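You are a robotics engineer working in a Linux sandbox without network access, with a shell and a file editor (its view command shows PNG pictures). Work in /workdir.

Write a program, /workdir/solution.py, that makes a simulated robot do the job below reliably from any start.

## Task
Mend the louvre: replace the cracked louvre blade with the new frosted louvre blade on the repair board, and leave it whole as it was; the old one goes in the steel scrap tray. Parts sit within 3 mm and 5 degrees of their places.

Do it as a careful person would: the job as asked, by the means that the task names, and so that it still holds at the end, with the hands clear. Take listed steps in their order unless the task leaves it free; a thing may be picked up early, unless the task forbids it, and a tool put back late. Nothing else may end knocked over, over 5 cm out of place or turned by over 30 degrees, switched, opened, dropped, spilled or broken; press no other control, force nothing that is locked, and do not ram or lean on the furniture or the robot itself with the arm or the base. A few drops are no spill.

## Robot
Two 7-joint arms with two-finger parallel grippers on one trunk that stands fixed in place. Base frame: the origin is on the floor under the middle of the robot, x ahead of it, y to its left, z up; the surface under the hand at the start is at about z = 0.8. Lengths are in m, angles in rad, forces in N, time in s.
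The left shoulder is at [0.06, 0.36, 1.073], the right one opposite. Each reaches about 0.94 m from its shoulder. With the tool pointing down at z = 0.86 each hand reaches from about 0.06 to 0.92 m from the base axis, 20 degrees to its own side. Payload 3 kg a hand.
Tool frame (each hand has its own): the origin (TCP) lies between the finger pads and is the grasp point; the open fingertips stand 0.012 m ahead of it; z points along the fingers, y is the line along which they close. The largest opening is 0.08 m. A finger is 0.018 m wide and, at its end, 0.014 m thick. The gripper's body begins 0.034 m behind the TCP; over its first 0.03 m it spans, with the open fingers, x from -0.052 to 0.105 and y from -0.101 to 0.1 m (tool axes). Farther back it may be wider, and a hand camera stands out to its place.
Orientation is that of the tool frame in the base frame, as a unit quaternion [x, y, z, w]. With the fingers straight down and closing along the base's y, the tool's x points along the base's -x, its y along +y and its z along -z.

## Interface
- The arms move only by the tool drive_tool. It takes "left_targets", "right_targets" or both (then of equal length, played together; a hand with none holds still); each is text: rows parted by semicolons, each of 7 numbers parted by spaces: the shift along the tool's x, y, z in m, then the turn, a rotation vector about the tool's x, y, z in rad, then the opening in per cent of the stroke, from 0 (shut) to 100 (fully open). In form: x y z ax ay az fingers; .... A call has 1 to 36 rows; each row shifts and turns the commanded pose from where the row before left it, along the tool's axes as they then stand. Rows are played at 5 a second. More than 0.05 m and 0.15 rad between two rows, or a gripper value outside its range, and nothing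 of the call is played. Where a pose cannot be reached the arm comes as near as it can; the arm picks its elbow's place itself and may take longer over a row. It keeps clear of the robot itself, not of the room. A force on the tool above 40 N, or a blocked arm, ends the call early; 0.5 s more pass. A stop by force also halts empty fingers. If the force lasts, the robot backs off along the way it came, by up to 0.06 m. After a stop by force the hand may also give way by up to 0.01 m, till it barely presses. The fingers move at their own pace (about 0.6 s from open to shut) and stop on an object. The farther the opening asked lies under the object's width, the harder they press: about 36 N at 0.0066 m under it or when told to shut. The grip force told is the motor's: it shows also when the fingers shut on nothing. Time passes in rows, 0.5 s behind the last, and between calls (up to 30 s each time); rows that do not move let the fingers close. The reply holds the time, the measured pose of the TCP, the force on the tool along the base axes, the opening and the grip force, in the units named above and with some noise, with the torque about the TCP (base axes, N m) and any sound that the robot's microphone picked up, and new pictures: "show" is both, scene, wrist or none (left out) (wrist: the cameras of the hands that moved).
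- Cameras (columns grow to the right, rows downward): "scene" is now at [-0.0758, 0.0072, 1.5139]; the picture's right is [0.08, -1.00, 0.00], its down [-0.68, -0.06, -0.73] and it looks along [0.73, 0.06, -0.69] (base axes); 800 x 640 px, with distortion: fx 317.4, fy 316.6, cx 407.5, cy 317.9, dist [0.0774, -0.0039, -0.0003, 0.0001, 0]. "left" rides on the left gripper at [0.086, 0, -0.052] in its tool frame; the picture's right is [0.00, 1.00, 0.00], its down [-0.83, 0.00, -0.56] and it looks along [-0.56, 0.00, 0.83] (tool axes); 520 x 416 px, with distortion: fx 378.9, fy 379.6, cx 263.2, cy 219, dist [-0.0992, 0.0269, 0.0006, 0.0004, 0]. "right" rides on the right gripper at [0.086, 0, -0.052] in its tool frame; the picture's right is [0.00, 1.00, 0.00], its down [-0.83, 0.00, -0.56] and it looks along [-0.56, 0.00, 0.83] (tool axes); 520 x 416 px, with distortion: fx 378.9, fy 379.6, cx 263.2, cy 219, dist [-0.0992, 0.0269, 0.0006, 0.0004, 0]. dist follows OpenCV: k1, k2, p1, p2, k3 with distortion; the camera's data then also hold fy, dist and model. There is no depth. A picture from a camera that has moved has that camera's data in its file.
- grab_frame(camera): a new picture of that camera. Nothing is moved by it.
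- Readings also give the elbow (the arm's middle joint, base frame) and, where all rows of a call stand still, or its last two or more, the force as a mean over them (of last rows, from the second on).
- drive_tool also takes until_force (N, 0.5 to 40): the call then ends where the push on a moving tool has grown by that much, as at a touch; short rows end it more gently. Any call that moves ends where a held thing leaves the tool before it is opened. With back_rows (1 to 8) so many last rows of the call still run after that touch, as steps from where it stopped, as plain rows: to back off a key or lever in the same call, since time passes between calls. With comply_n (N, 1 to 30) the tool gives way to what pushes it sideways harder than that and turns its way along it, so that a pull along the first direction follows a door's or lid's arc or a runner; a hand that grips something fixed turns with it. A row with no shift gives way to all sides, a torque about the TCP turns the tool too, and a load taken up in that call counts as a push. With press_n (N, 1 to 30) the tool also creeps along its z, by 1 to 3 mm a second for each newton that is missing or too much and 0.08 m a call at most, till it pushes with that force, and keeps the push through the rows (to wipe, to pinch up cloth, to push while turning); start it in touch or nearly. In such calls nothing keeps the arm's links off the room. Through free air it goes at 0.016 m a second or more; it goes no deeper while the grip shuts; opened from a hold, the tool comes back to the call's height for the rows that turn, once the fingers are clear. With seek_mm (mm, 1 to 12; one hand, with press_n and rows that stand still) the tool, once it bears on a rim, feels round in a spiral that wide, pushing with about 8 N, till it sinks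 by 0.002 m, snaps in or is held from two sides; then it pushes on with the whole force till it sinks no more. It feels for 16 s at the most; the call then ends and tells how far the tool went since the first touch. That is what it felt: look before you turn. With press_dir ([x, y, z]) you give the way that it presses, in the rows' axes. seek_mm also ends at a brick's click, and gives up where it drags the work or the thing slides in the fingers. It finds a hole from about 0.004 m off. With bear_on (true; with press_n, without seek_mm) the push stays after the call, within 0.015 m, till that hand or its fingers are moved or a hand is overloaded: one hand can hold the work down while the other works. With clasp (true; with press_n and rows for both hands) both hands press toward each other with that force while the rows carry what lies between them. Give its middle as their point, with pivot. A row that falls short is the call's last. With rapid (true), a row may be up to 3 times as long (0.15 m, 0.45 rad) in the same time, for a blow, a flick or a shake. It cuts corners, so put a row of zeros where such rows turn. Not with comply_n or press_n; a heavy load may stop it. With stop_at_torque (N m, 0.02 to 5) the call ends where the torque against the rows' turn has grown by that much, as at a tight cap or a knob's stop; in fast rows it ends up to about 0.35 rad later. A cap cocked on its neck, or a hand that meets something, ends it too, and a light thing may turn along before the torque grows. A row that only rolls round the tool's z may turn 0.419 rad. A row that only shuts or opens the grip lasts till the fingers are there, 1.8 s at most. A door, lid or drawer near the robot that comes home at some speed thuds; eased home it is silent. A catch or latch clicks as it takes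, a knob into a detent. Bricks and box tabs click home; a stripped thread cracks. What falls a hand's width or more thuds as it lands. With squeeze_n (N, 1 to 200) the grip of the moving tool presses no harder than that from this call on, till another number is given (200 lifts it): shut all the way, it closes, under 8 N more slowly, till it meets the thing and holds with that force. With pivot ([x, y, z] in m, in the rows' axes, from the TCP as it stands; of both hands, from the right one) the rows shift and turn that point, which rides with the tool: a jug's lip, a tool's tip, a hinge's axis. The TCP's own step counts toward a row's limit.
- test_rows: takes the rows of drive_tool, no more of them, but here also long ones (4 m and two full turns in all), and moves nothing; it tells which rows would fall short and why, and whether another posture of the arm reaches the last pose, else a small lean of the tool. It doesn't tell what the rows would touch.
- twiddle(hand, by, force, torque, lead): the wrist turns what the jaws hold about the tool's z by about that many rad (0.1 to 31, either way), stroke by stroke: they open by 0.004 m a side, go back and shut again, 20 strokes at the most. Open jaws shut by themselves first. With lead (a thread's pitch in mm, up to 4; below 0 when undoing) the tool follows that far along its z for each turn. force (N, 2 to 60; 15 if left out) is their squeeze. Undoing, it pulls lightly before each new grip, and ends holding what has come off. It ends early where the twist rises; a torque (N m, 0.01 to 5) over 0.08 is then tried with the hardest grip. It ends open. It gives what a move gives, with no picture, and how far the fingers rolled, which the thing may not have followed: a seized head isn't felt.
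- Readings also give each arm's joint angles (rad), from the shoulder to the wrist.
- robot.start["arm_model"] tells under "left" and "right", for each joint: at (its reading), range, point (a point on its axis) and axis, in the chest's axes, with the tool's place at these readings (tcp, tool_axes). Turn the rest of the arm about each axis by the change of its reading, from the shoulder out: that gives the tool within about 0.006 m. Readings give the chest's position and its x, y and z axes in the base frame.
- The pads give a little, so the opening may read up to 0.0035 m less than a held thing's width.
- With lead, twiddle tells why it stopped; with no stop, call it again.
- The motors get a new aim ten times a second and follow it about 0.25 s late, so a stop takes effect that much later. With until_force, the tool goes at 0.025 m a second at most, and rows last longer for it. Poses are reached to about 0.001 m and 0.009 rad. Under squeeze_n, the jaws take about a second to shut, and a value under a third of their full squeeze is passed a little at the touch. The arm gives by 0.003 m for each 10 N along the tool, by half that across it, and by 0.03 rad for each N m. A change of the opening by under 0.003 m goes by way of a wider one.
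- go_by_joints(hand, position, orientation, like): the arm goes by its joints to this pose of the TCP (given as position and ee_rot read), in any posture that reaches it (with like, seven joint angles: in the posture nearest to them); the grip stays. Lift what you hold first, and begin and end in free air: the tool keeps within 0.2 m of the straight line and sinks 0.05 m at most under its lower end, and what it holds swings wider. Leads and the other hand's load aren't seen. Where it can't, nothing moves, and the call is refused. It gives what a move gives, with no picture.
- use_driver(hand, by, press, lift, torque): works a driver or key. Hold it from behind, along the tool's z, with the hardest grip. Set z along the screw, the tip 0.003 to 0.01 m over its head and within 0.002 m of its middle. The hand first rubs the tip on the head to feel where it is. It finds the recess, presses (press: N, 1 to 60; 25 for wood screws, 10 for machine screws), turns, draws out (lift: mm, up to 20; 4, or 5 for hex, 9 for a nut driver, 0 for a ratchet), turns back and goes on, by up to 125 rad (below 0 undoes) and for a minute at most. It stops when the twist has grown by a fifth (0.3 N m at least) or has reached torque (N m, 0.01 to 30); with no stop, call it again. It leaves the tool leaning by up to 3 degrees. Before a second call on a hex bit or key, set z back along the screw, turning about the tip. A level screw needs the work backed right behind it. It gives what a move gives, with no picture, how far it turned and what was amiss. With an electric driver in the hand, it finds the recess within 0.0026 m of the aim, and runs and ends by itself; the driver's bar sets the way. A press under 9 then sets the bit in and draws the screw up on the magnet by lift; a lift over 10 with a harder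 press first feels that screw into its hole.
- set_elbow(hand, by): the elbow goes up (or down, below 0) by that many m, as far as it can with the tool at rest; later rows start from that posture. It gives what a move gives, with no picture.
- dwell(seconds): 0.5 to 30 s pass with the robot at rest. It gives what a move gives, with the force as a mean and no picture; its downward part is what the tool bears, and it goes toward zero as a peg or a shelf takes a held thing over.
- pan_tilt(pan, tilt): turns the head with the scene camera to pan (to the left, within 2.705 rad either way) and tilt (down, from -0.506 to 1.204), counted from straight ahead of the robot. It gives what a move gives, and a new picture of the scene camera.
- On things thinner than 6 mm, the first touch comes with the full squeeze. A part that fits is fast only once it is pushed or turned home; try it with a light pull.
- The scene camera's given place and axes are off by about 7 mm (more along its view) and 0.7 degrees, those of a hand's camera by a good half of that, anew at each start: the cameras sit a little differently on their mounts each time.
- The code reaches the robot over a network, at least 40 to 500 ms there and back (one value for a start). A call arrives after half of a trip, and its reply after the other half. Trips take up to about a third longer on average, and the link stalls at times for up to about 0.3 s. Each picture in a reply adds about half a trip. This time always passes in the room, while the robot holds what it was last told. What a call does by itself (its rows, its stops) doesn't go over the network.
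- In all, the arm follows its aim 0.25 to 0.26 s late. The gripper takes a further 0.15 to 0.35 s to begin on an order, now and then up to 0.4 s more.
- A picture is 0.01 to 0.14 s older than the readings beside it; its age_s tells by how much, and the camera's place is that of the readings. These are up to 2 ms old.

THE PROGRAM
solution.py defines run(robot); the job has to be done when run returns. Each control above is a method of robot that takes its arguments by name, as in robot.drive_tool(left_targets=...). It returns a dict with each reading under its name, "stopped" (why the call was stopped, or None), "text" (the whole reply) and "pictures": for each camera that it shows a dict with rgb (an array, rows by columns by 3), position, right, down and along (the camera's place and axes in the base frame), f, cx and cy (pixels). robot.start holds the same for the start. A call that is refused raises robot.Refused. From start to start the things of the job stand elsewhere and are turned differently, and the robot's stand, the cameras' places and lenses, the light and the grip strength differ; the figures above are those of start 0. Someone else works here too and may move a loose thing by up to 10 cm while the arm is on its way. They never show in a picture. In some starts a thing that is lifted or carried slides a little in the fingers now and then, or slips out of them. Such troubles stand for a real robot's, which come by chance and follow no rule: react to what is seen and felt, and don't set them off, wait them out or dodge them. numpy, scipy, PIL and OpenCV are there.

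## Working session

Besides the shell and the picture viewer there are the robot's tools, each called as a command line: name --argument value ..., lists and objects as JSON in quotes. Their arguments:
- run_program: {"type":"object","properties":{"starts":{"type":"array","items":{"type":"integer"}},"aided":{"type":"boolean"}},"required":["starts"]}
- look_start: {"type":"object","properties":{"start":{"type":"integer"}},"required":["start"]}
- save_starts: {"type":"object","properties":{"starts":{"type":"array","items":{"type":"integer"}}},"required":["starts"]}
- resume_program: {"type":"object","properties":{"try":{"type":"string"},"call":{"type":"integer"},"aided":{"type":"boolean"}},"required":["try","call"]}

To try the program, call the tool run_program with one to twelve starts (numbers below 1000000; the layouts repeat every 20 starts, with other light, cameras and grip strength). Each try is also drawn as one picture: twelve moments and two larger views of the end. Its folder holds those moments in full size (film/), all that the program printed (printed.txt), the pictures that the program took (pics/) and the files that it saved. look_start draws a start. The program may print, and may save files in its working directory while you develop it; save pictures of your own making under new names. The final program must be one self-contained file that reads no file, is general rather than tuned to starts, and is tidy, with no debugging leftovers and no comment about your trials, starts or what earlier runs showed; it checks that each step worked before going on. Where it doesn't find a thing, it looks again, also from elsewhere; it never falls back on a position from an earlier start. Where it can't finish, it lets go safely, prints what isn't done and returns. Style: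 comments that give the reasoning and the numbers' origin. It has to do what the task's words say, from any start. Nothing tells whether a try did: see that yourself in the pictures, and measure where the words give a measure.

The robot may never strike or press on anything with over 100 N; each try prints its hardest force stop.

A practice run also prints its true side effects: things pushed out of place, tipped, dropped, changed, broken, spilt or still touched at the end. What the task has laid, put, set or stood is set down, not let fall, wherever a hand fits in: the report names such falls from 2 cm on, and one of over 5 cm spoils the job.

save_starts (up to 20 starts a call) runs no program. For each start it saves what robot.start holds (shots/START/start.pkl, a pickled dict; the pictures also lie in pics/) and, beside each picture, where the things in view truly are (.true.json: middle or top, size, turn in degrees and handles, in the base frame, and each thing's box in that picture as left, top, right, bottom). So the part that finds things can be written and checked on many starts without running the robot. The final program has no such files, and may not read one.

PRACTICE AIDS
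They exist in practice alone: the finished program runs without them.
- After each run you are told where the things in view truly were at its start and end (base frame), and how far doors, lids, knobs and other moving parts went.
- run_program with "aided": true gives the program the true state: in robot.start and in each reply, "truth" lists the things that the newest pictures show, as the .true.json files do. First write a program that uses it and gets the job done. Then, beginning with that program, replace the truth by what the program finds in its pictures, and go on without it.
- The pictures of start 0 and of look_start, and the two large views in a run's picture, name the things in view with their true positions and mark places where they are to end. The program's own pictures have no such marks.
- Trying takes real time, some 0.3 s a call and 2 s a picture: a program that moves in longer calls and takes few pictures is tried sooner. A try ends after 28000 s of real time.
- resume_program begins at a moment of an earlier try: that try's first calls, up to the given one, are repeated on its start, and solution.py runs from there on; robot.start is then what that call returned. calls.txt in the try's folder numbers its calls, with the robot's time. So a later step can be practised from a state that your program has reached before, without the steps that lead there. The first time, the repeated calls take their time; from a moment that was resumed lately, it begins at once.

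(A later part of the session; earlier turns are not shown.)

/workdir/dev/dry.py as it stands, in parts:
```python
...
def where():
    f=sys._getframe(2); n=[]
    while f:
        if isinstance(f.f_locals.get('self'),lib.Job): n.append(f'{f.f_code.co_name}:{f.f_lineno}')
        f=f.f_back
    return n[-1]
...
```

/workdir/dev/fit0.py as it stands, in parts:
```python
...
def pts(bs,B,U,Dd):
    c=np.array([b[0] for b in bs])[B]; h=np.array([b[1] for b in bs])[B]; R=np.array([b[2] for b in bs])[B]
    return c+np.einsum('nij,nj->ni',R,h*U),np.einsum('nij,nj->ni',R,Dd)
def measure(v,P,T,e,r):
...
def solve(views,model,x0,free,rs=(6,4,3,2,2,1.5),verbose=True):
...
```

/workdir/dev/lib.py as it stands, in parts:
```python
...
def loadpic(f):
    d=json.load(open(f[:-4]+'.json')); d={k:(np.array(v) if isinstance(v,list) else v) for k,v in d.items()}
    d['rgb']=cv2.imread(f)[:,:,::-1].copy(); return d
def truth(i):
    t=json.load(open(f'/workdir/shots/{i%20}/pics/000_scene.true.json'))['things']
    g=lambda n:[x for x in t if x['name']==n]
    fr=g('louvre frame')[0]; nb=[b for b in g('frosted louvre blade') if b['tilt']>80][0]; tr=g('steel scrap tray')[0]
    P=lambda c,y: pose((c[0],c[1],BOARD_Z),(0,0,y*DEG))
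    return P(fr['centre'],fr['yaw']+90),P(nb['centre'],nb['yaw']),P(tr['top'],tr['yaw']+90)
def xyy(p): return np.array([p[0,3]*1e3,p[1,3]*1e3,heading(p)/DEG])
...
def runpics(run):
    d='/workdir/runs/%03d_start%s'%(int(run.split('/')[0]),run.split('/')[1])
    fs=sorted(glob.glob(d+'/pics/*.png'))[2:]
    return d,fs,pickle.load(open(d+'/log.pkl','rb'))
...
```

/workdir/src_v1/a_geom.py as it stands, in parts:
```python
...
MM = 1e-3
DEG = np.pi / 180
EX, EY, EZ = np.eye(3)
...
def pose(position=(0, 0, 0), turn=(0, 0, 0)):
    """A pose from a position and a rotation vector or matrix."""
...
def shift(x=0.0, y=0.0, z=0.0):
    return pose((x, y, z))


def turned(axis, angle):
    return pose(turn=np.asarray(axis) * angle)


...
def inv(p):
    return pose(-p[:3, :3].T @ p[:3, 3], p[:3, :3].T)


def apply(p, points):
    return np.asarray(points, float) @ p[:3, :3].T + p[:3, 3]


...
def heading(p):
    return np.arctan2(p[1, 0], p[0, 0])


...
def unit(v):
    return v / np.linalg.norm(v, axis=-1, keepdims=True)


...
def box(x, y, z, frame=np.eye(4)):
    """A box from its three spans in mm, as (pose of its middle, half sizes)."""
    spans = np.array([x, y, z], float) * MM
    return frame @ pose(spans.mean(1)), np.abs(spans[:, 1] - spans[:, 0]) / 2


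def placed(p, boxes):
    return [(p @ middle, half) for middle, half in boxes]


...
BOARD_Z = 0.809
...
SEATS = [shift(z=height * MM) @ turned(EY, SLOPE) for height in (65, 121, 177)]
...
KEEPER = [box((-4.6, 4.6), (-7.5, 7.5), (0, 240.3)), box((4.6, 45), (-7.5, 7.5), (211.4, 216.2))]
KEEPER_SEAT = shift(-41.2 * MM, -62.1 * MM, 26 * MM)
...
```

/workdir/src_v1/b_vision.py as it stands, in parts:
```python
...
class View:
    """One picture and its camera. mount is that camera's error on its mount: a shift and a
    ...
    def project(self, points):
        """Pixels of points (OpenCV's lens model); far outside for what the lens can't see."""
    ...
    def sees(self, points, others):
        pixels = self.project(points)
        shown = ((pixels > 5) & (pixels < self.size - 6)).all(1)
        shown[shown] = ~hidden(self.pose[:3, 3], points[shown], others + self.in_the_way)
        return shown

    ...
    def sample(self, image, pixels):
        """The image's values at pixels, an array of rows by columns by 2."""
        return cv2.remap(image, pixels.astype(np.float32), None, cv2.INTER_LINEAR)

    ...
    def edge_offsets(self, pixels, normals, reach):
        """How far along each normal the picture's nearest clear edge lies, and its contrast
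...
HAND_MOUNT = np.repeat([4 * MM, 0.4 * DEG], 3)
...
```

```bash
cd /workdir/runs && for s in 34 35; do echo == $s; grep -v '^   pic' 009_start$s/dbg.txt | sed 's/ q \[.*\]//' | grep -E 'fit|find|mounts|seat_keeper|FAILED|SAID|TRUTH' | cut -c1-215; done
```

```text
== 34
   TRUTH louvre frame [490.  32. -65.]
   TRUTH steel scrap tray [ 495. -197.  -88.]
   TRUTH repair board [489.   8. -88.]
   find25 survey:673/<genexpr>:673 ['r1'] 22 at [493.5   32.16 805.81] 24.79 moved [-13.3   5.7  -3.2   1.8  -4.5 -24.4] sup [0.77] 6.2s
   find12 survey:673/<genexpr>:673 ['r2'] 22 at [492.59  35.66 808.5 ] 25.02 moved [ 0.6  3.6 -0.5  0.1  3.7  3.8] sup [0.7] 4.1s
   find12 survey:673/<genexpr>:673 ['l3'] 22 at [486.06  30.48 809.07] 24.95 moved [-8.1 -1.9  0.1  5.2 -4.3 -1.1] sup [0.77] 6.1s
   find12 survey:673/<genexpr>:673 ['l4'] 22 at [486.41  35.99 807.45] 24.69 moved [ 2.6  4.8 -1.5 -4.  -7.1 -4.6] sup [0.78] 7.2s
   fit survey:683 ['r1', 'r2', 'l3', 'l4'] 22 at [489.93  32.51 808.21] 24.51 moved [ 0.4  0.  -0.8  0.7 -0.4 -2.8] sup [0.76, 0.68, 0.72, 0.78] 0.8s
   mounts {'left': (array([ 4.09,  3.7 ,  4.06,  1.08, -9.34,  1.71]), array([0.18, 0.2 , 0.12, 0.71, 0.7 , 1.04])), 'right': (array([ 3.25,  1.67, -3.15,  7.  , -2.93,  1.82]), array([0.16, 0.18, 0.12, 0.69, 0.61, 
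   fit lift_keeper:714/see_louvre:642 ['l5'] 22 at [489.88  33.26 807.98] 24.49 moved [ 0.3  0.7 -0.2 -0.7 -1.3 -0.5] sup [0.72] 0.4s
   fit pull_old_blade:755/see_louvre:642 ['r6'] 21 at [490.1   33.23 808.17] 24.47 moved [ 0.2 -0.1  0.2  0.4 -0.5 -0.3] sup [0.8] 0.2s
   fit scrap_old_blade:771/see_tray:648 ['r7'] 5 at [ 495.94 -199.2   809.03] 1.45 moved [-0.3  1.8  0.   0.1 -0.1 -3.4] sup [0.45] 0.1s
#39 t118.7 seat_keeper:732 l rows 19 at [ 457.7  -48.6 1084.9] err [ 1.2  1.2  0.  -1.6  0.1 -2.2] F [0.1, -0.8, -1.9] gap 0.016 
#40 t123.1 seat_keeper:734 r rows 18 at [ 568.6 -203.6 1133.1] err [ 0.7 -0.9  0.9 -3.3 -1.1  2.7] F [0.1, 0.6, 0.0] gap 0.08 
   fit seat_keeper:736/measure:691 ['r10'] 20 at [489.33  32.39 808.22] 24.51 moved [-1.1 -0.5  0.  -0.2  0.7  0.7] sup [0.72] 0.2s
   find12 seat_keeper:736/measure:696 ['r10'] 2 at [ 456.5   -48.74 1085.04] 24.65 moved [-1.1 -0.1  0.4  0.8 -0.9  1.6] sup [0.86] 0.5s
   fit seat_keeper:736/measure:697 ['l9', 'r10'] 20 at [489.75  32.82 808.15] 24.3 moved [ 0.6  0.2 -0.1 -1.4 -0.5 -3.7] sup [0.73, 0.71] 0.3s
   fit seat_keeper:736/measure:697 ['l9', 'r10'] 2 at [ 456.12  -47.82 1084.84] 24.68 moved [-1.1  0.1  1.4 -7.2 -1.5  1.4] sup [0.94, 0.87] 0.4s
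#43 t127.3 seat_keeper:737 l rows 6 at [ 476.7  -42.3 1070.1] err [ 1.8  0.1  1.   4.5 -0.7  1.5] F [-1.0, 0.2, -0.6] gap 0.016 
#44 t128.5 seat_keeper:738 l rows 2 at [ 479.2  -40.7 1071.2] err [-1.2  0.5 -0.1  4.5 -0.7  1.5] F [0.8, -0.2, -0.9] gap 0.016 
   fit seat_keeper:736/measure:691 ['r12'] 20 at [489.32  32.27 808.23] 24.44 moved [-0.6 -0.3  0.1 -0.2  0.9  2.5] sup [0.76] 0.2s
   find12 seat_keeper:736/measure:696 ['r12'] 2 at [ 479.56  -40.22 1070.63] 25.13 moved [  0.5   0.6   0.3   3.7 -17.5   7.2] sup [0.9] 0.4s
   fit seat_keeper:736/measure:697 ['l11', 'r12'] 20 at [489.76  32.88 808.1 ] 24.25 moved [ 0.7  0.4 -0.1 -1.1 -0.6 -3.3] sup [0.67, 0.73] 0.3s
   fit seat_keeper:736/measure:697 ['l11', 'r12'] 2 at [ 479.92  -40.73 1070.87] 25.17 moved [  0.6   0.3  -0.3   8.9 -18.1   7.2] sup [0.39, 0.88] 0.4s
#47 t131.6 seat_keeper:737 l rows 2 at [ 478.2  -40.7 1072.1] err [-0.8  0.2 -0.6 -2.  -1.1  1. ] F [0.1, 0.2, -0.5] gap 0.016 
#48 t132.8 seat_keeper:738 l rows 2 at [ 477.8  -40.7 1071.2] err [-0.5  0.4  0.3 -2.  -1.1  1. ] F [-1.1, -1.0, -1.6] gap 0.016 
#49 t134.3 seat_keeper:739 l rows 6 at [ 477.7  -40.3 1066.7] err [ -0.6   0.7 -13.2  -2.   -1.1   1. ] F [-0.1, -0.3, -0.5] gap 0.016 stopped in row 3 (left hand): the force on the tool changed by as much as was as
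   fit seat_keeper:740/measure:691 ['r14'] 20 at [489.35  32.14 808.15] 24.5 moved [-0.7 -0.5  0.1 -0.1  0.8  4.3] sup [0.7] 0.2s
   find12 seat_keeper:740/measure:696 ['r14'] 2 at [ 477.44  -40.1  1066.41] 23.9 moved [ -0.2   0.3   0.3   2.2 -14.5  -1. ] sup [0.91] 0.6s
   fit seat_keeper:740/measure:697 ['l13', 'r14'] 20 at [489.85  32.9  808.06] 24.22 moved [ 0.8  0.5 -0.1 -0.6 -0.5 -4.9] sup [0.7, 0.67] 0.4s
   fit seat_keeper:740/measure:697 ['l13', 'r14'] 2 at [ 477.28  -39.77 1066.3 ] 24.03 moved [ -0.2   0.4   0.7  -6.4 -16.8  -2.2] sup [0.82, 0.91] 0.5s
   FAILED seat_keeper:742 ('the keeper would not go in',)
== 35
   TRUTH louvre frame [350.  97. -78.]
   TRUTH steel scrap tray [ 361. -129.  -92.]
   TRUTH repair board [369.  76. -92.]
   find25 survey:673/<genexpr>:673 ['r1'] 22 at [341.88  92.33 816.24] 11.27 moved [ -8.  -12.4   7.2  -2.1   2.4 -12.7] sup [0.8] 10.5s
   find12 survey:673/<genexpr>:673 ['r2'] 22 at [347.09  88.7  815.12] 11.33 moved [ 4.4 -4.6  6.1  2.9 -0.9  1. ] sup [0.73] 4.6s
   find12 survey:673/<genexpr>:673 ['l3'] 22 at [351.68  93.82 803.05] 11.24 moved [ 5.5  4.1 -6.   0.2  3.3 -1.5] sup [0.84] 3.8s
   find12 survey:673/<genexpr>:673 ['l4'] 22 at [350.92  97.59 801.81] 11.61 moved [-0.   3.8 -7.2  6.2  0.3  6.5] sup [0.78] 3.6s
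   fit survey:683 ['r1', 'r2', 'l3', 'l4'] 22 at [350.06  98.25 808.19] 11.06 moved [ 0.4  0.1 -0.8  1.6  0.9 -5.3] sup [0.76, 0.68, 0.68, 0.76] 0.7s
   mounts {'left': (array([  5.5 ,  -1.19,  -4.59, -10.63,  -3.54,   2.14]), array([0.18, 0.2 , 0.12, 0.69, 0.66, 1.  ])), 'right': (array([ 2.13,  3.5 , 12.28,  3.95,  2.24,  2.43]), array([0.16, 0.19, 0.14, 0.72, 
   fit lift_keeper:714/see_louvre:642 ['l5'] 22 at [350.05  99.76 807.89] 10.92 moved [ 0.3  1.5 -0.3 -1.5 -1.9 -2.4] sup [0.71] 0.2s
   fit pull_old_blade:755/see_louvre:642 ['r6'] 21 at [350.35  98.84 808.06] 11.13 moved [ 0.1 -1.   0.2  1.  -0.2  3.7] sup [0.79] 0.2s
   fit scrap_old_blade:771/see_tray:648 ['r7'] 5 at [ 360.95 -129.56  809.03] -3.59 moved [ 1.9  0.9  0.  -0.1 -0.   1.5] sup [0.35] 0.1s
#39 t115.0 seat_keeper:732 l rows 20 at [ 303.9   24.4 1083.5] err [-1.2 -0.3  0.9 -2.8 -2.2  1.7] F [-0.2, -0.5, -1.2] gap 0.0157 
#40 t118.9 seat_keeper:734 r rows 16 at [ 371.4 -149.6 1134. ] err [-0.2  0.1 -0.1 -3.3 -2.1  0. ] F [-0.8, -0.6, 0.3] gap 0.0799 
   fit seat_keeper:736/measure:691 ['r10'] 20 at [350.03  98.79 808.14] 11.13 moved [-0.3  0.   0.1 -0.3  1.  -0.1] sup [0.71] 0.1s
   find12 seat_keeper:736/measure:696 ['r10'] 2 at [ 304.46   24.75 1084.18] 10.26 moved [ 0.6 -0.7  0.2  1.7  7.2  4.1] sup [0.86] 0.5s
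   fit seat_keeper:736/measure:697 ['l9', 'r10'] 20 at [350.51  99.53 807.82] 10.97 moved [ 0.6  0.6 -0.3 -1.1 -1.8 -2.8] sup [0.8, 0.7] 0.4s
   fit seat_keeper:736/measure:697 ['l9', 'r10'] 2 at [ 304.09   25.73 1083.8 ] 10.84 moved [ 0.4 -0.3  1.3 -0.6 -2.9  3.7] sup [0.35, 0.84] 0.4s
#43 t122.3 seat_keeper:737 l rows 6 at [ 323.4   27.3 1069.2] err [-1.5 -1.1  0.7 -3.2 -3.7 -4. ] F [0.2, -1.1, -0.5] gap 0.0157 
#44 t123.4 seat_keeper:738 l rows 2 at [ 322.3   28.4 1068.9] err [-0.6  0.2  1.  -3.1 -3.7  3.9] F [0.0, -0.9, -0.8] gap 0.0157 
   fit seat_keeper:736/measure:691 ['r12'] 20 at [349.84  98.82 807.98] 11.21 moved [-0.8 -0.6  0.2 -0.2  1.6  4.1] sup [0.68] 0.2s
   find12 seat_keeper:736/measure:696 ['r12'] 2 at [ 322.38   28.61 1068.68] 11.0 moved [  0.1   0.2   0.2   2.3 -13.8   7. ] sup [0.9] 0.5s
   fit seat_keeper:736/measure:697 ['l11', 'r12'] 20 at [350.19  99.56 807.6 ] 11.02 moved [ 0.5  0.7 -0.4 -0.3 -1.2 -3.2] sup [0.78, 0.65] 0.4s
   fit seat_keeper:736/measure:697 ['l11', 'r12'] 2 at [ 322.27   28.51 1068.61] 11.5 moved [ -0.    0.3   0.1   1.3 -22.4   6.3] sup [0.37, 0.92] 0.4s
#47 t126.2 seat_keeper:737 l rows 2 at [ 321.2   28.7 1069.2] err [0.3 0.6 0.8 3.2 2.9 2.5] F [0.6, -0.3, -1.1] gap 0.0157 
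#48 t127.3 seat_keeper:738 l rows 2 at [ 322.4   28.  1070.4] err [-0.8 -0.3 -0.3  3.2  2.9  0.5] F [0.9, -0.9, -1.4] gap 0.0157 
#49 t128.9 seat_keeper:739 l rows 7 at [ 322.4   28.9 1063.5] err [ -1.1   0.7 -11.4   3.3   0.9   0.5] F [-0.6, 0.0, -1.1] gap 0.0157 stopped in row 5 (left hand): the force on the tool changed by as much as was as
   fit seat_keeper:740/measure:691 ['r14'] 20 at [350.    98.8  807.79] 11.15 moved [-0.3 -0.7  0.2 -0.2  1.4  2.2] sup [0.65] 0.2s
   find12 seat_keeper:740/measure:696 ['r14'] 2 at [ 322.38   29.   1063.32] 10.03 moved [ -0.    0.2   0.1   4.3 -14.9  11.3] sup [0.94] 0.6s
   fit seat_keeper:740/measure:697 ['l13', 'r14'] 20 at [350.32  99.46 807.52] 11.0 moved [ 0.4  0.6 -0.3 -0.3 -1.4 -2.6] sup [0.77, 0.64] 0.5s
   fit seat_keeper:740/measure:697 ['l13', 'r14'] 2 at [ 322.27   28.84 1063.33] 10.16 moved [ -0.1   0.2  -0.   -0.7 -17.2   9.8] sup [0.93, 0.94] 0.5s
   FAILED seat_keeper:742 ('the keeper would not go in',)
```

```bash
cd /workdir/runs && echo == 30; grep -v '^   pic' 009_start30/dbg.txt | sed 's/ q \[.*\]//' | tail -22 | cut -c1-215;  echo == 22; tail -3 009_start22/dbg.txt | cut -c1-215; grep SAID 009*/dbg.txt | cut -c1-250
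```

```text
== 30
#89 t208.6 insert_new_blade:841 l rows 6 at [274.5   5.4 976.2] err [-0.6  0.4 -0.8  0.4  1.4 -4.4] F [0.3, -0.5, 0.4] gap 0.0197 
#91 t210.5 insert_new_blade:843 l rows 4 at [274.5   5.5 976.3] err [-0.5  0.5 -0.8  0.4  1.4 -4.4] F [-0.6, -0.1, 0.6] gap 0.0 
#92 t213.2 insert_new_blade:844 l rows 10 at [296.9   1.6 960.9] err [-0.7  1.4 -3.2  0.4  1.4 -4.4] F [-1.1, -0.1, 0.0] gap 0.0 stopped in row 10 (left hand): the force on the tool changed by as much as was asked; 
#93 t214.6 insert_new_blade:845 l rows 4 at [259.2   9.  987.6] err [ 0.4  0.6 -0.1 -0.7 -1.6  8.7] F [0.3, -0.1, -1.1] gap 0.0 
   fit insert_new_blade:847/see_louvre:642 ['l24'] 21 at [339.27  -4.43 808.64] -9.9 moved [-0.2  0.4  0.2  0.3  0.9 -4.6] sup [0.74] 0.2s
#95 t218.5 insert_new_blade:848 l rows 15 at [ 217.7  138.5 1079.9] err [ 0.3  0.  -0.6 -3.9  0.5  4.9] F [0.2, 0.1, -0.5] gap 0.0 
#96 t221.1 insert_new_blade:849/rest:654 l rows 10 at [ 400.7  354.8 1198.5] err [-0.7 -0.8  1.5  2.  -4.   2. ] F [0.3, 0.3, -0.8] gap 0.0 
#97 t224.6 seat_keeper:732 r rows 14 at [ 267.2  -56.2 1087.3] err [ 1.9 -0.8  0.1  0.7  2.3 -3.8] F [0.3, 0.3, -0.1] gap 0.0155 
#98 t227.9 seat_keeper:734 l rows 14 at [ 303.1  127.  1133.8] err [ 0.2  0.4  1.5 -1.3  5.4  2.1] F [-0.3, 0.6, -0.9] gap 0.0802 
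   fit seat_keeper:736/measure:691 ['l26'] 21 at [339.    -4.28 808.44] -9.55 moved [-0.3  0.1 -0.2 -0.8 -0.2  6. ] sup [0.61] 0.1s
   find20 seat_keeper:736/measure:691 ['l26'] 21 at [339.07  -4.08 808.24] -9.5 moved [-0.3  0.3 -0.4 -1.9 -0.2  7. ] sup [0.65] 1.7s
   find12 seat_keeper:736/measure:696 ['l26'] 2 at [ 268.77  -56.36 1075.93] -10.08 moved [ 1.7 11.4  0.1  2.1  3.7 20.6] sup [0.46] 0.6s
   fit seat_keeper:736/measure:697 ['r25', 'l26'] 21 at [339.62  -4.8  808.54] -9.37 moved [ 0.7 -0.6  0.3 -0.3 -1.   2.3] sup [0.76, 0.63] 0.5s
   fit seat_keeper:736/measure:697 ['r25', 'l26'] 2 at [ 269.02  -55.03 1077.45] -10.06 moved [ 1.7  9.8  1.4  0.8  3.4 19.9] sup [0.36, 0.25] 0.5s
   TRUTH louvre frame [343.  -7. -99.]
#101 t232.6 seat_keeper:737 r rows 5 at [ 283.7  -59.8 1085. ] err [ 3.9  0.  -1.9 -1.8  5.3  0.8] F [-6.8, 0.6, 1.8] gap 0.0155 
   TRUTH louvre frame [345.  -7. -99.]
#102 t233.6 seat_keeper:738 r rows 2 at [ 287.5  -60.  1083.1] err [ 0.1  0.5  0.  -1.8  5.3 -1.2] F [-7.7, 1.0, 2.1] gap 0.0155 
   fit seat_keeper:736/measure:691 ['l28'] 21 at [340.46  -4.73 808.52] -8.61 moved [ 0.8  0.2 -0.  -0.1 -1.  13.2] sup [0.25] 0.2s
   find20 seat_keeper:736/measure:691 ['l28'] 21 at [347.86  -7.2  808.58] -7.9 moved [ 8.5 -1.   0.  -0.2 -1.  25.6] sup [0.31] 1.8s
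   find120 seat_keeper:736/measure:691 ['l28'] 21 at [348.24  -7.28 808.62] -7.7 moved [ 8.9 -1.1  0.1 -0.2 -0.9 29.1] sup [0.33] 8.6s
   FAILED seat_keeper:736/measure:691 ('the louvre was not seen',)
== 22
   pic 7 ['right'] call 31
   fit scrap_old_blade:771/see_tray:648 ['r7'] 5 at [477.49 -95.24 809.  ] -8.45 moved [  2.8  -1.9   0.    0.   -0.  -19. ] sup [0.24] 0.1s
   FAILED scrap_old_blade:771/see_tray:650 ('the tray was not seen',)
009_start30/dbg.txt:   SAID 71 ['left hand out of reach, approached as far as the arm can: row 8 (row 8: joint 2, 4 at its end (1 is at the shoulder); short by 0.005 m and 0.0 rad)']
```

```bash
cd /workdir/dev && export OMP_NUM_THREADS=1; python3 show.py 9/34 9 10 11 12 13 14 -s1.2 -c3 && cp ../v/m.png ../v/m1.png; python3 show.py 9/30 25 26 27 28 -s1.4 -c2 && cp ../v/m.png ../v/m2.png
```

```text
(no output)
```

View /workdir/v/m1.png

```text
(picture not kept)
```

View /workdir/v/m2.png

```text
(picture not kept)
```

```bash
cd /workdir/dev && cat > ba.py <<'EOF'
# bundle adjustment of the louvre model over many runs
from lib import *
P0=dict(bx0=-59.7,bx1=59.7,by=112,bz=24.6,bz0=0,jx0=-19.6,jx1=33.8,jy0=92,jy1=103.5,hz0=225,hz1=236.6,hx0=-19.6,hx1=33.8,hy=103.5,
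 kx=-41.2,ky=-62.1,kz=26,sx=11.4,sy=14.7,sz=37,mx=5.8,my=8.5,kw=5,kd=8,kh=266.3,tx=45,ty=8,tz0=237.4,tz1=242.2,
 bw=40,bl=90,bt=2.5,slope=35,z0=65,pitch=56,bxo=0,ry0=81.5,ry1=91.5,rl0=-20,rl1=43,ru0=-11,ru1=43,rlz0=-5.3,rlz1=-2.8,ruz0=4,ruz1=6.5,
 r_base=1.5,r_frame=1.0,r_keep=1.0,r_blade=0.3,r_sock=0.3,r_rail=0.1,bloom=0.0)
FIX={'bw','bl','bxo','z0'}|set(sys.argv[1].split(',') if len(sys.argv)>1 else [])
names=[k for k in P0 if k not in FIX]
def model(p,blades,keeper):
    g=type('g',(),p); out=[]
    A=lambda n,r,*a: out.append((n,r,box(*a)))
    A('base',g.r_base,(g.bx0,g.bx1),(-g.by,g.by),(g.bz0,g.bz))
    for s in(1,-1): A('jamb',g.r_frame,(g.jx0,g.jx1),(s*g.jy0,s*g.jy1),(g.bz,g.hz0))
    A('head',g.r_frame,(g.hx0,g.hx1),(-g.hy,g.hy),(g.hz0,g.hz1))
    K=shift(g.kx*MM,g.ky*MM)
    A('sock',g.r_sock,(-g.sx,g.sx),(-g.sy,g.sy),(g.bz,g.sz),K)
    if keeper:
        A('keep',g.r_keep,(-g.kw,g.kw),(-g.kd,g.kd),(g.kz,g.kh),K); A('tab',g.r_rail,(g.kw,g.tx),(-g.ty,g.ty),(g.tz0,g.tz1),K)
    else: A('mouth',0,(-g.mx,g.mx),(-g.my,g.my),(g.sz-.1,g.sz+.1),K)
    for k in range(3):
        S=shift(g.bxo*MM,0,(g.z0+k*g.pitch)*MM)@turned(EY,g.slope*DEG)
        if k in blades: A('blade%d'%k,g.r_blade,(-g.bw,g.bw),(-g.bl,g.bl),(-g.bt,g.bt),S)
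        for s in(1,-1):
            A('raill',g.r_rail,(g.rl0,g.rl1),(s*g.ry0,s*g.ry1),(g.rlz0,g.rlz1),S); A('railu',g.r_rail,(g.ru0,g.ru1),(s*g.ry0,s*g.ry1),(g.ruz0,g.ruz1),S)
    return out
def locs(m):
    L=[]
    for b,(n,r,(mid,half)) in enumerate(m):
        for ax in range(3):
            c=int(round(2*half[ax]/0.003))
            for sg in((1,1),(1,-1),(-1,1),(-1,-1)) if c else():
                l=np.empty((c,5)); l[:,ax]=(np.arange(c)+.5)*2/c-1; l[:,[(ax+1)%3,(ax+2)%3]]=sg; l[:,3]=b; l[:,4]=ax; L.append(l)
    return np.vstack(L)
def pts(m,L,eye):
    b=L[:,3].astype(int); ax=L[:,4].astype(int); M=np.array([x[2][0] for x in m])[b]; H=np.array([x[2][1] for x in m])[b]; r=np.array([x[1] for x in m])[b]*MM
    loc=L[:,:3]*H; e=np.einsum('nij,ni->nj',M[:,:3,:3],eye-M[:,:3,3]); d=np.eye(3)[ax]
    n=unit(np.cross(d,e-loc)); sg=L[:,:3]*(1-d); n*=np.sign((n*sg).sum(1))[:,None]
    sil=((n*sg)>=-1e-9).all(1); cut=np.where(sil,r*(np.abs(n).sum(1)-1),0)
    loc=loc-n*cut[:,None]-(~sil*r*0.293)[:,None]*sg
    return np.einsum('nij,nj->ni',M[:,:3,:3],loc)+M[:,:3,3],np.einsum('nij,nj->ni',M[:,:3,:3],d),sil
runs=[]
for run in ['8/0','9/21','9/22','9/30','9/34','9/35']:
    d,fs,(log,fits)=runpics(run); use={}
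    for vs,ts,oth in fits:
        for t in ts:
            if len(t[0])>=20:
                for v in vs: use[v[0]]=(v,t,list(oth)+[b for u in ts if u is not t for b in placed(u[3],u[0])])
    if run=='9/30': use={n:u for n,u in use.items() if n<27}
    V=[];mt={}
    for n,(v,t,oth) in sorted(use.items()):
        cs=[b[0][:3,3] for b in t[0]]; has=lambda c:any(np.linalg.norm(c-x)<1e-4 for x in cs)
        bl=tuple(k for k in range(3) if has(SEATS[k][:3,3])); kp=has(placed(KEEPER_SEAT,KEEPER)[0][0][:3,3])
        w=View(v[1],loadpic(fs[n]),v[2],list(v[3])+oth); w.n=n; w.state=(bl,kp); w.late=n>7; V.append(w); mt.setdefault(v[1],v[2].copy())
        if len(V)==1: lou=t[3]
    runs.append(dict(name=run,V=V,x=np.r_[mt['left'],mt['right'],lou[0,3],lou[1,3],heading(lou),0,0],truth=truth(int(run.split('/')[1]))[0]))
p=dict(P0); zoff=0.0; nP=len(names)+1; R=17
def setup(r,v,x=None):
    x=r['x'] if x is None else x; k=v.camera=='right'; v.mount=x[6*k:6*k+6]
    if not hasattr(v,'f0'): v.f0=v.focal.copy()
    v.focal=v.f0*(1+x[15+k]); return pose((x[12],x[13],BOARD_Z+zoff*MM),(0,0,x[14]))
for it,reach in enumerate((3,2,2,1.5,1.5,1.5)):
    N=nP+R*len(runs); Hh=np.zeros((N,N)); gg=np.zeros(N); stats={}; tot=[]
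    ms={}
    for ri,r in enumerate(runs):
        for v in r['V']:
            if v.state not in ms: m=model(p,*v.state); ms[v.state]=(m,locs(m),[model({**p,k:p[k]+.05},*v.state) for k in names])
            m,L,dm=ms[v.state]; F=setup(r,v); eye=apply(inv(F),v.pose[:3,3])
            sharp=pts([(n,0,b) for n,_,b in m],L,eye)[0]
            ok=v.sees(apply(F,sharp),placed(F,[x[2] for x in m]))
            nm=np.array([x[0] for x in m])[L[:,3].astype(int)]
            if v.late: ok&=~np.isin(nm,['keep','tab','blade1'])
            Lk=L[ok]; nm=nm[ok]; q,dr,sil=pts(m,Lk,eye); W=apply(F,q); px=v.project(W); al=unit(v.project(W+dr@F[:3,:3].T*1e-4)-px+1e-9); nr=al[:,::-1]*(-1,1)
            off,con=v.edge_offsets(px,nr,reach)
            a,b=[v.sample(v.rgb,(px+nr*(off+s)[:,None])[None])[0].mean(1) for s in(1.5,-1.5)]; pol=(b-a)/(a+b+20)
            off=off-p['bloom']*pol
            w=np.minimum(con/25,1)**2/(1+(off/(0.3*reach))**2)/1.5**2
            J=np.zeros((len(off),nP+R)); dd=lambda W2:((v.project(W2)-px)*nr).sum(1)
            for j,k in enumerate(names): J[:,j]=pol if k=='bloom' else dd(apply(F,pts(dm[j],Lk,eye)[0]))/.05
            J[:,nP-1]=dd(W+(0,0,1e-5))/.01
            for j in range(R):
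                x=r['x'].copy(); x[j]+=1e-5; J[:,nP+j]=dd(apply(setup(r,v,x),q))/1e-5
            setup(r,v); ix=np.r_[:nP,nP+R*ri:nP+R*ri+R]; Hh[np.ix_(ix,ix)]+=(J.T*w)@J; gg[ix]+=(J.T*w)@off
            tot.append((((np.abs(off)<0.5)&(con>10)).mean(),((np.abs(off)<1)&(con>10)).mean()))
        pr=np.r_[np.tile(HAND_MOUNT,2),1,1,1,[1e-5 if 'focal' in FIX else 0.005]*2]**-2.; s=slice(nP+R*ri,nP+R*ri+R); Hh[s,s]+=np.diag(pr); gg[s]-=pr*r['x']*np.r_[[1]*12,0,0,0,1,1]
    Hh[:nP,:nP]+=np.eye(nP); gg[:nP]-=np.r_[[p[k]-P0[k] for k in names],zoff]
    st=np.linalg.solve(Hh,gg)*1.3
    for j,k in enumerate(names): p[k]+=st[j]
    zoff+=st[nP-1]
    for ri,r in enumerate(runs): r['x']+=st[nP+R*ri:nP+R*ri+R]
    print(it,np.mean(tot,0).round(3).tolist(),len(tot),flush=True)
sd=np.sqrt(np.diag(np.linalg.inv(Hh)))
print(' '.join(f'{k}={p[k]:.2f}({p[k]-P0[k]:+.1f}±{sd[j]:.1f})' for j,k in enumerate(names)),'zoff',round(zoff,2))
for r in runs: print(r['name'],(r['x'][12:15]*[1e3,1e3,1/DEG]-xyy(r['truth'])).round(2),'f',r['x'][15:]*1e3,r['x'][:12]*1e3)
pickle.dump((p,zoff,{r['name']:r['x'] for r in runs}),open('ba.pkl','wb'))
EOF
export OMP_NUM_THREADS=1; time python3 ba.py
```

```text
0 [0.337, 0.588] 103
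1 [0.49, 0.734] 103
2 [0.524, 0.753] 103
3 [0.54, 0.767] 103
4 [0.55, 0.772] 103
5 [0.555, 0.775] 103
bx0=-59.91(-0.2±0.1) bx1=60.37(+0.7±0.1) by=111.88(-0.1±0.1) bz=25.34(+0.7±0.1) bz0=0.85(+0.9±0.1) jx0=-20.04(-0.4±0.0) jx1=34.17(+0.4±0.0) jy0=91.43(-0.6±0.0) jy1=103.33(-0.2±0.0) hz0=224.71(-0.3±0.0) hz1=236.81(+0.2±0.1) hx0=-19.77(-0.2±0.0) hx1=34.32(+0.5±0.1) hy=103.35(-0.1±0.0) kx=-41.32(-0.1±0.0) ky=-62.14(-0.0±0.0) kz=26.00(+0.0±1.0) sx=11.90(+0.5±0.1) sy=14.90(+0.2±0.1) sz=37.38(+0.4±0.1) mx=6.05(+0.3±0.1) my=9.06(+0.6±0.1) kw=5.01(+0.0±0.1) kd=7.85(-0.2±0.0) kh=267.02(+0.7±0.2) tx=45.47(+0.5±0.3) ty=7.87(-0.1±0.1) tz0=236.64(-0.8±0.1) tz1=241.78(-0.4±0.2) bt=2.39(-0.1±0.0) slope=34.92(-0.1±0.0) pitch=56.02(+0.0±0.0) ry0=80.77(-0.7±0.0) ry1=91.13(-0.4±0.0) rl0=-20.10(-0.1±0.1) rl1=43.50(+0.5±0.2) ru0=-12.18(-1.2±0.1) ru1=43.12(+0.1±0.1) rlz0=-5.59(-0.3±0.0) rlz1=-2.54(+0.3±0.0) ruz0=3.83(-0.2±0.0) ruz1=6.72(+0.2±0.0) r_base=1.53(+0.0±0.2) r_frame=1.04(+0.0±0.1) r_keep=2.07(+1.1±0.2) r_blade=1.09(+0.8±0.1) r_sock=0.75(+0.5±0.2) r_rail=0.80(+0.7±0.1) bloom=0.74(+0.7±0.0) zoff -1.01
8/0 [ 0.51  0.34 -0.6 ] f [-1.11  0.39] [ 1.02  0.57 -1.34  5.76 -2.41 -9.08  1.48  0.14  0.81  1.51  5.34  0.24]
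9/21 [ 0.27 -0.25 -0.84] f [-1.42 -2.41] [ 1.4  -1.4  -5.57 -3.43 -2.78  4.06  3.74 -1.08  1.04  2.43 -6.59  2.79]
9/22 [-0.52  1.27  0.  ] f [-2.9 -3.2] [ 3.36  1.01  1.49 -1.01 -0.61  7.11  0.69  4.52  7.71 14.52 -0.97  0.65]
9/30 [-0.41  1.51 -0.58] f [-0.5   2.22] [ 3.16 -0.62  4.27 -8.75 -7.96  0.56  3.45 -1.45  8.25 -1.47 -1.86 -2.45]
9/34 [-0.15  0.39 -0.63] f [-0.42 -4.41] [ 3.27  4.52  4.25  4.81 -7.87  2.13  4.29  1.84 -1.54  7.95 -6.63  2.46]
9/35 [-0.31  1.43 -0.82] f [ 3.72 -2.85] [ 3.73  0.41 -5.79 -4.09  0.9  -2.18  2.9   4.25 13.55  6.54  0.9   0.32]
real	1m11.069s
user	1m9.946s
sys	0m0.563s
```

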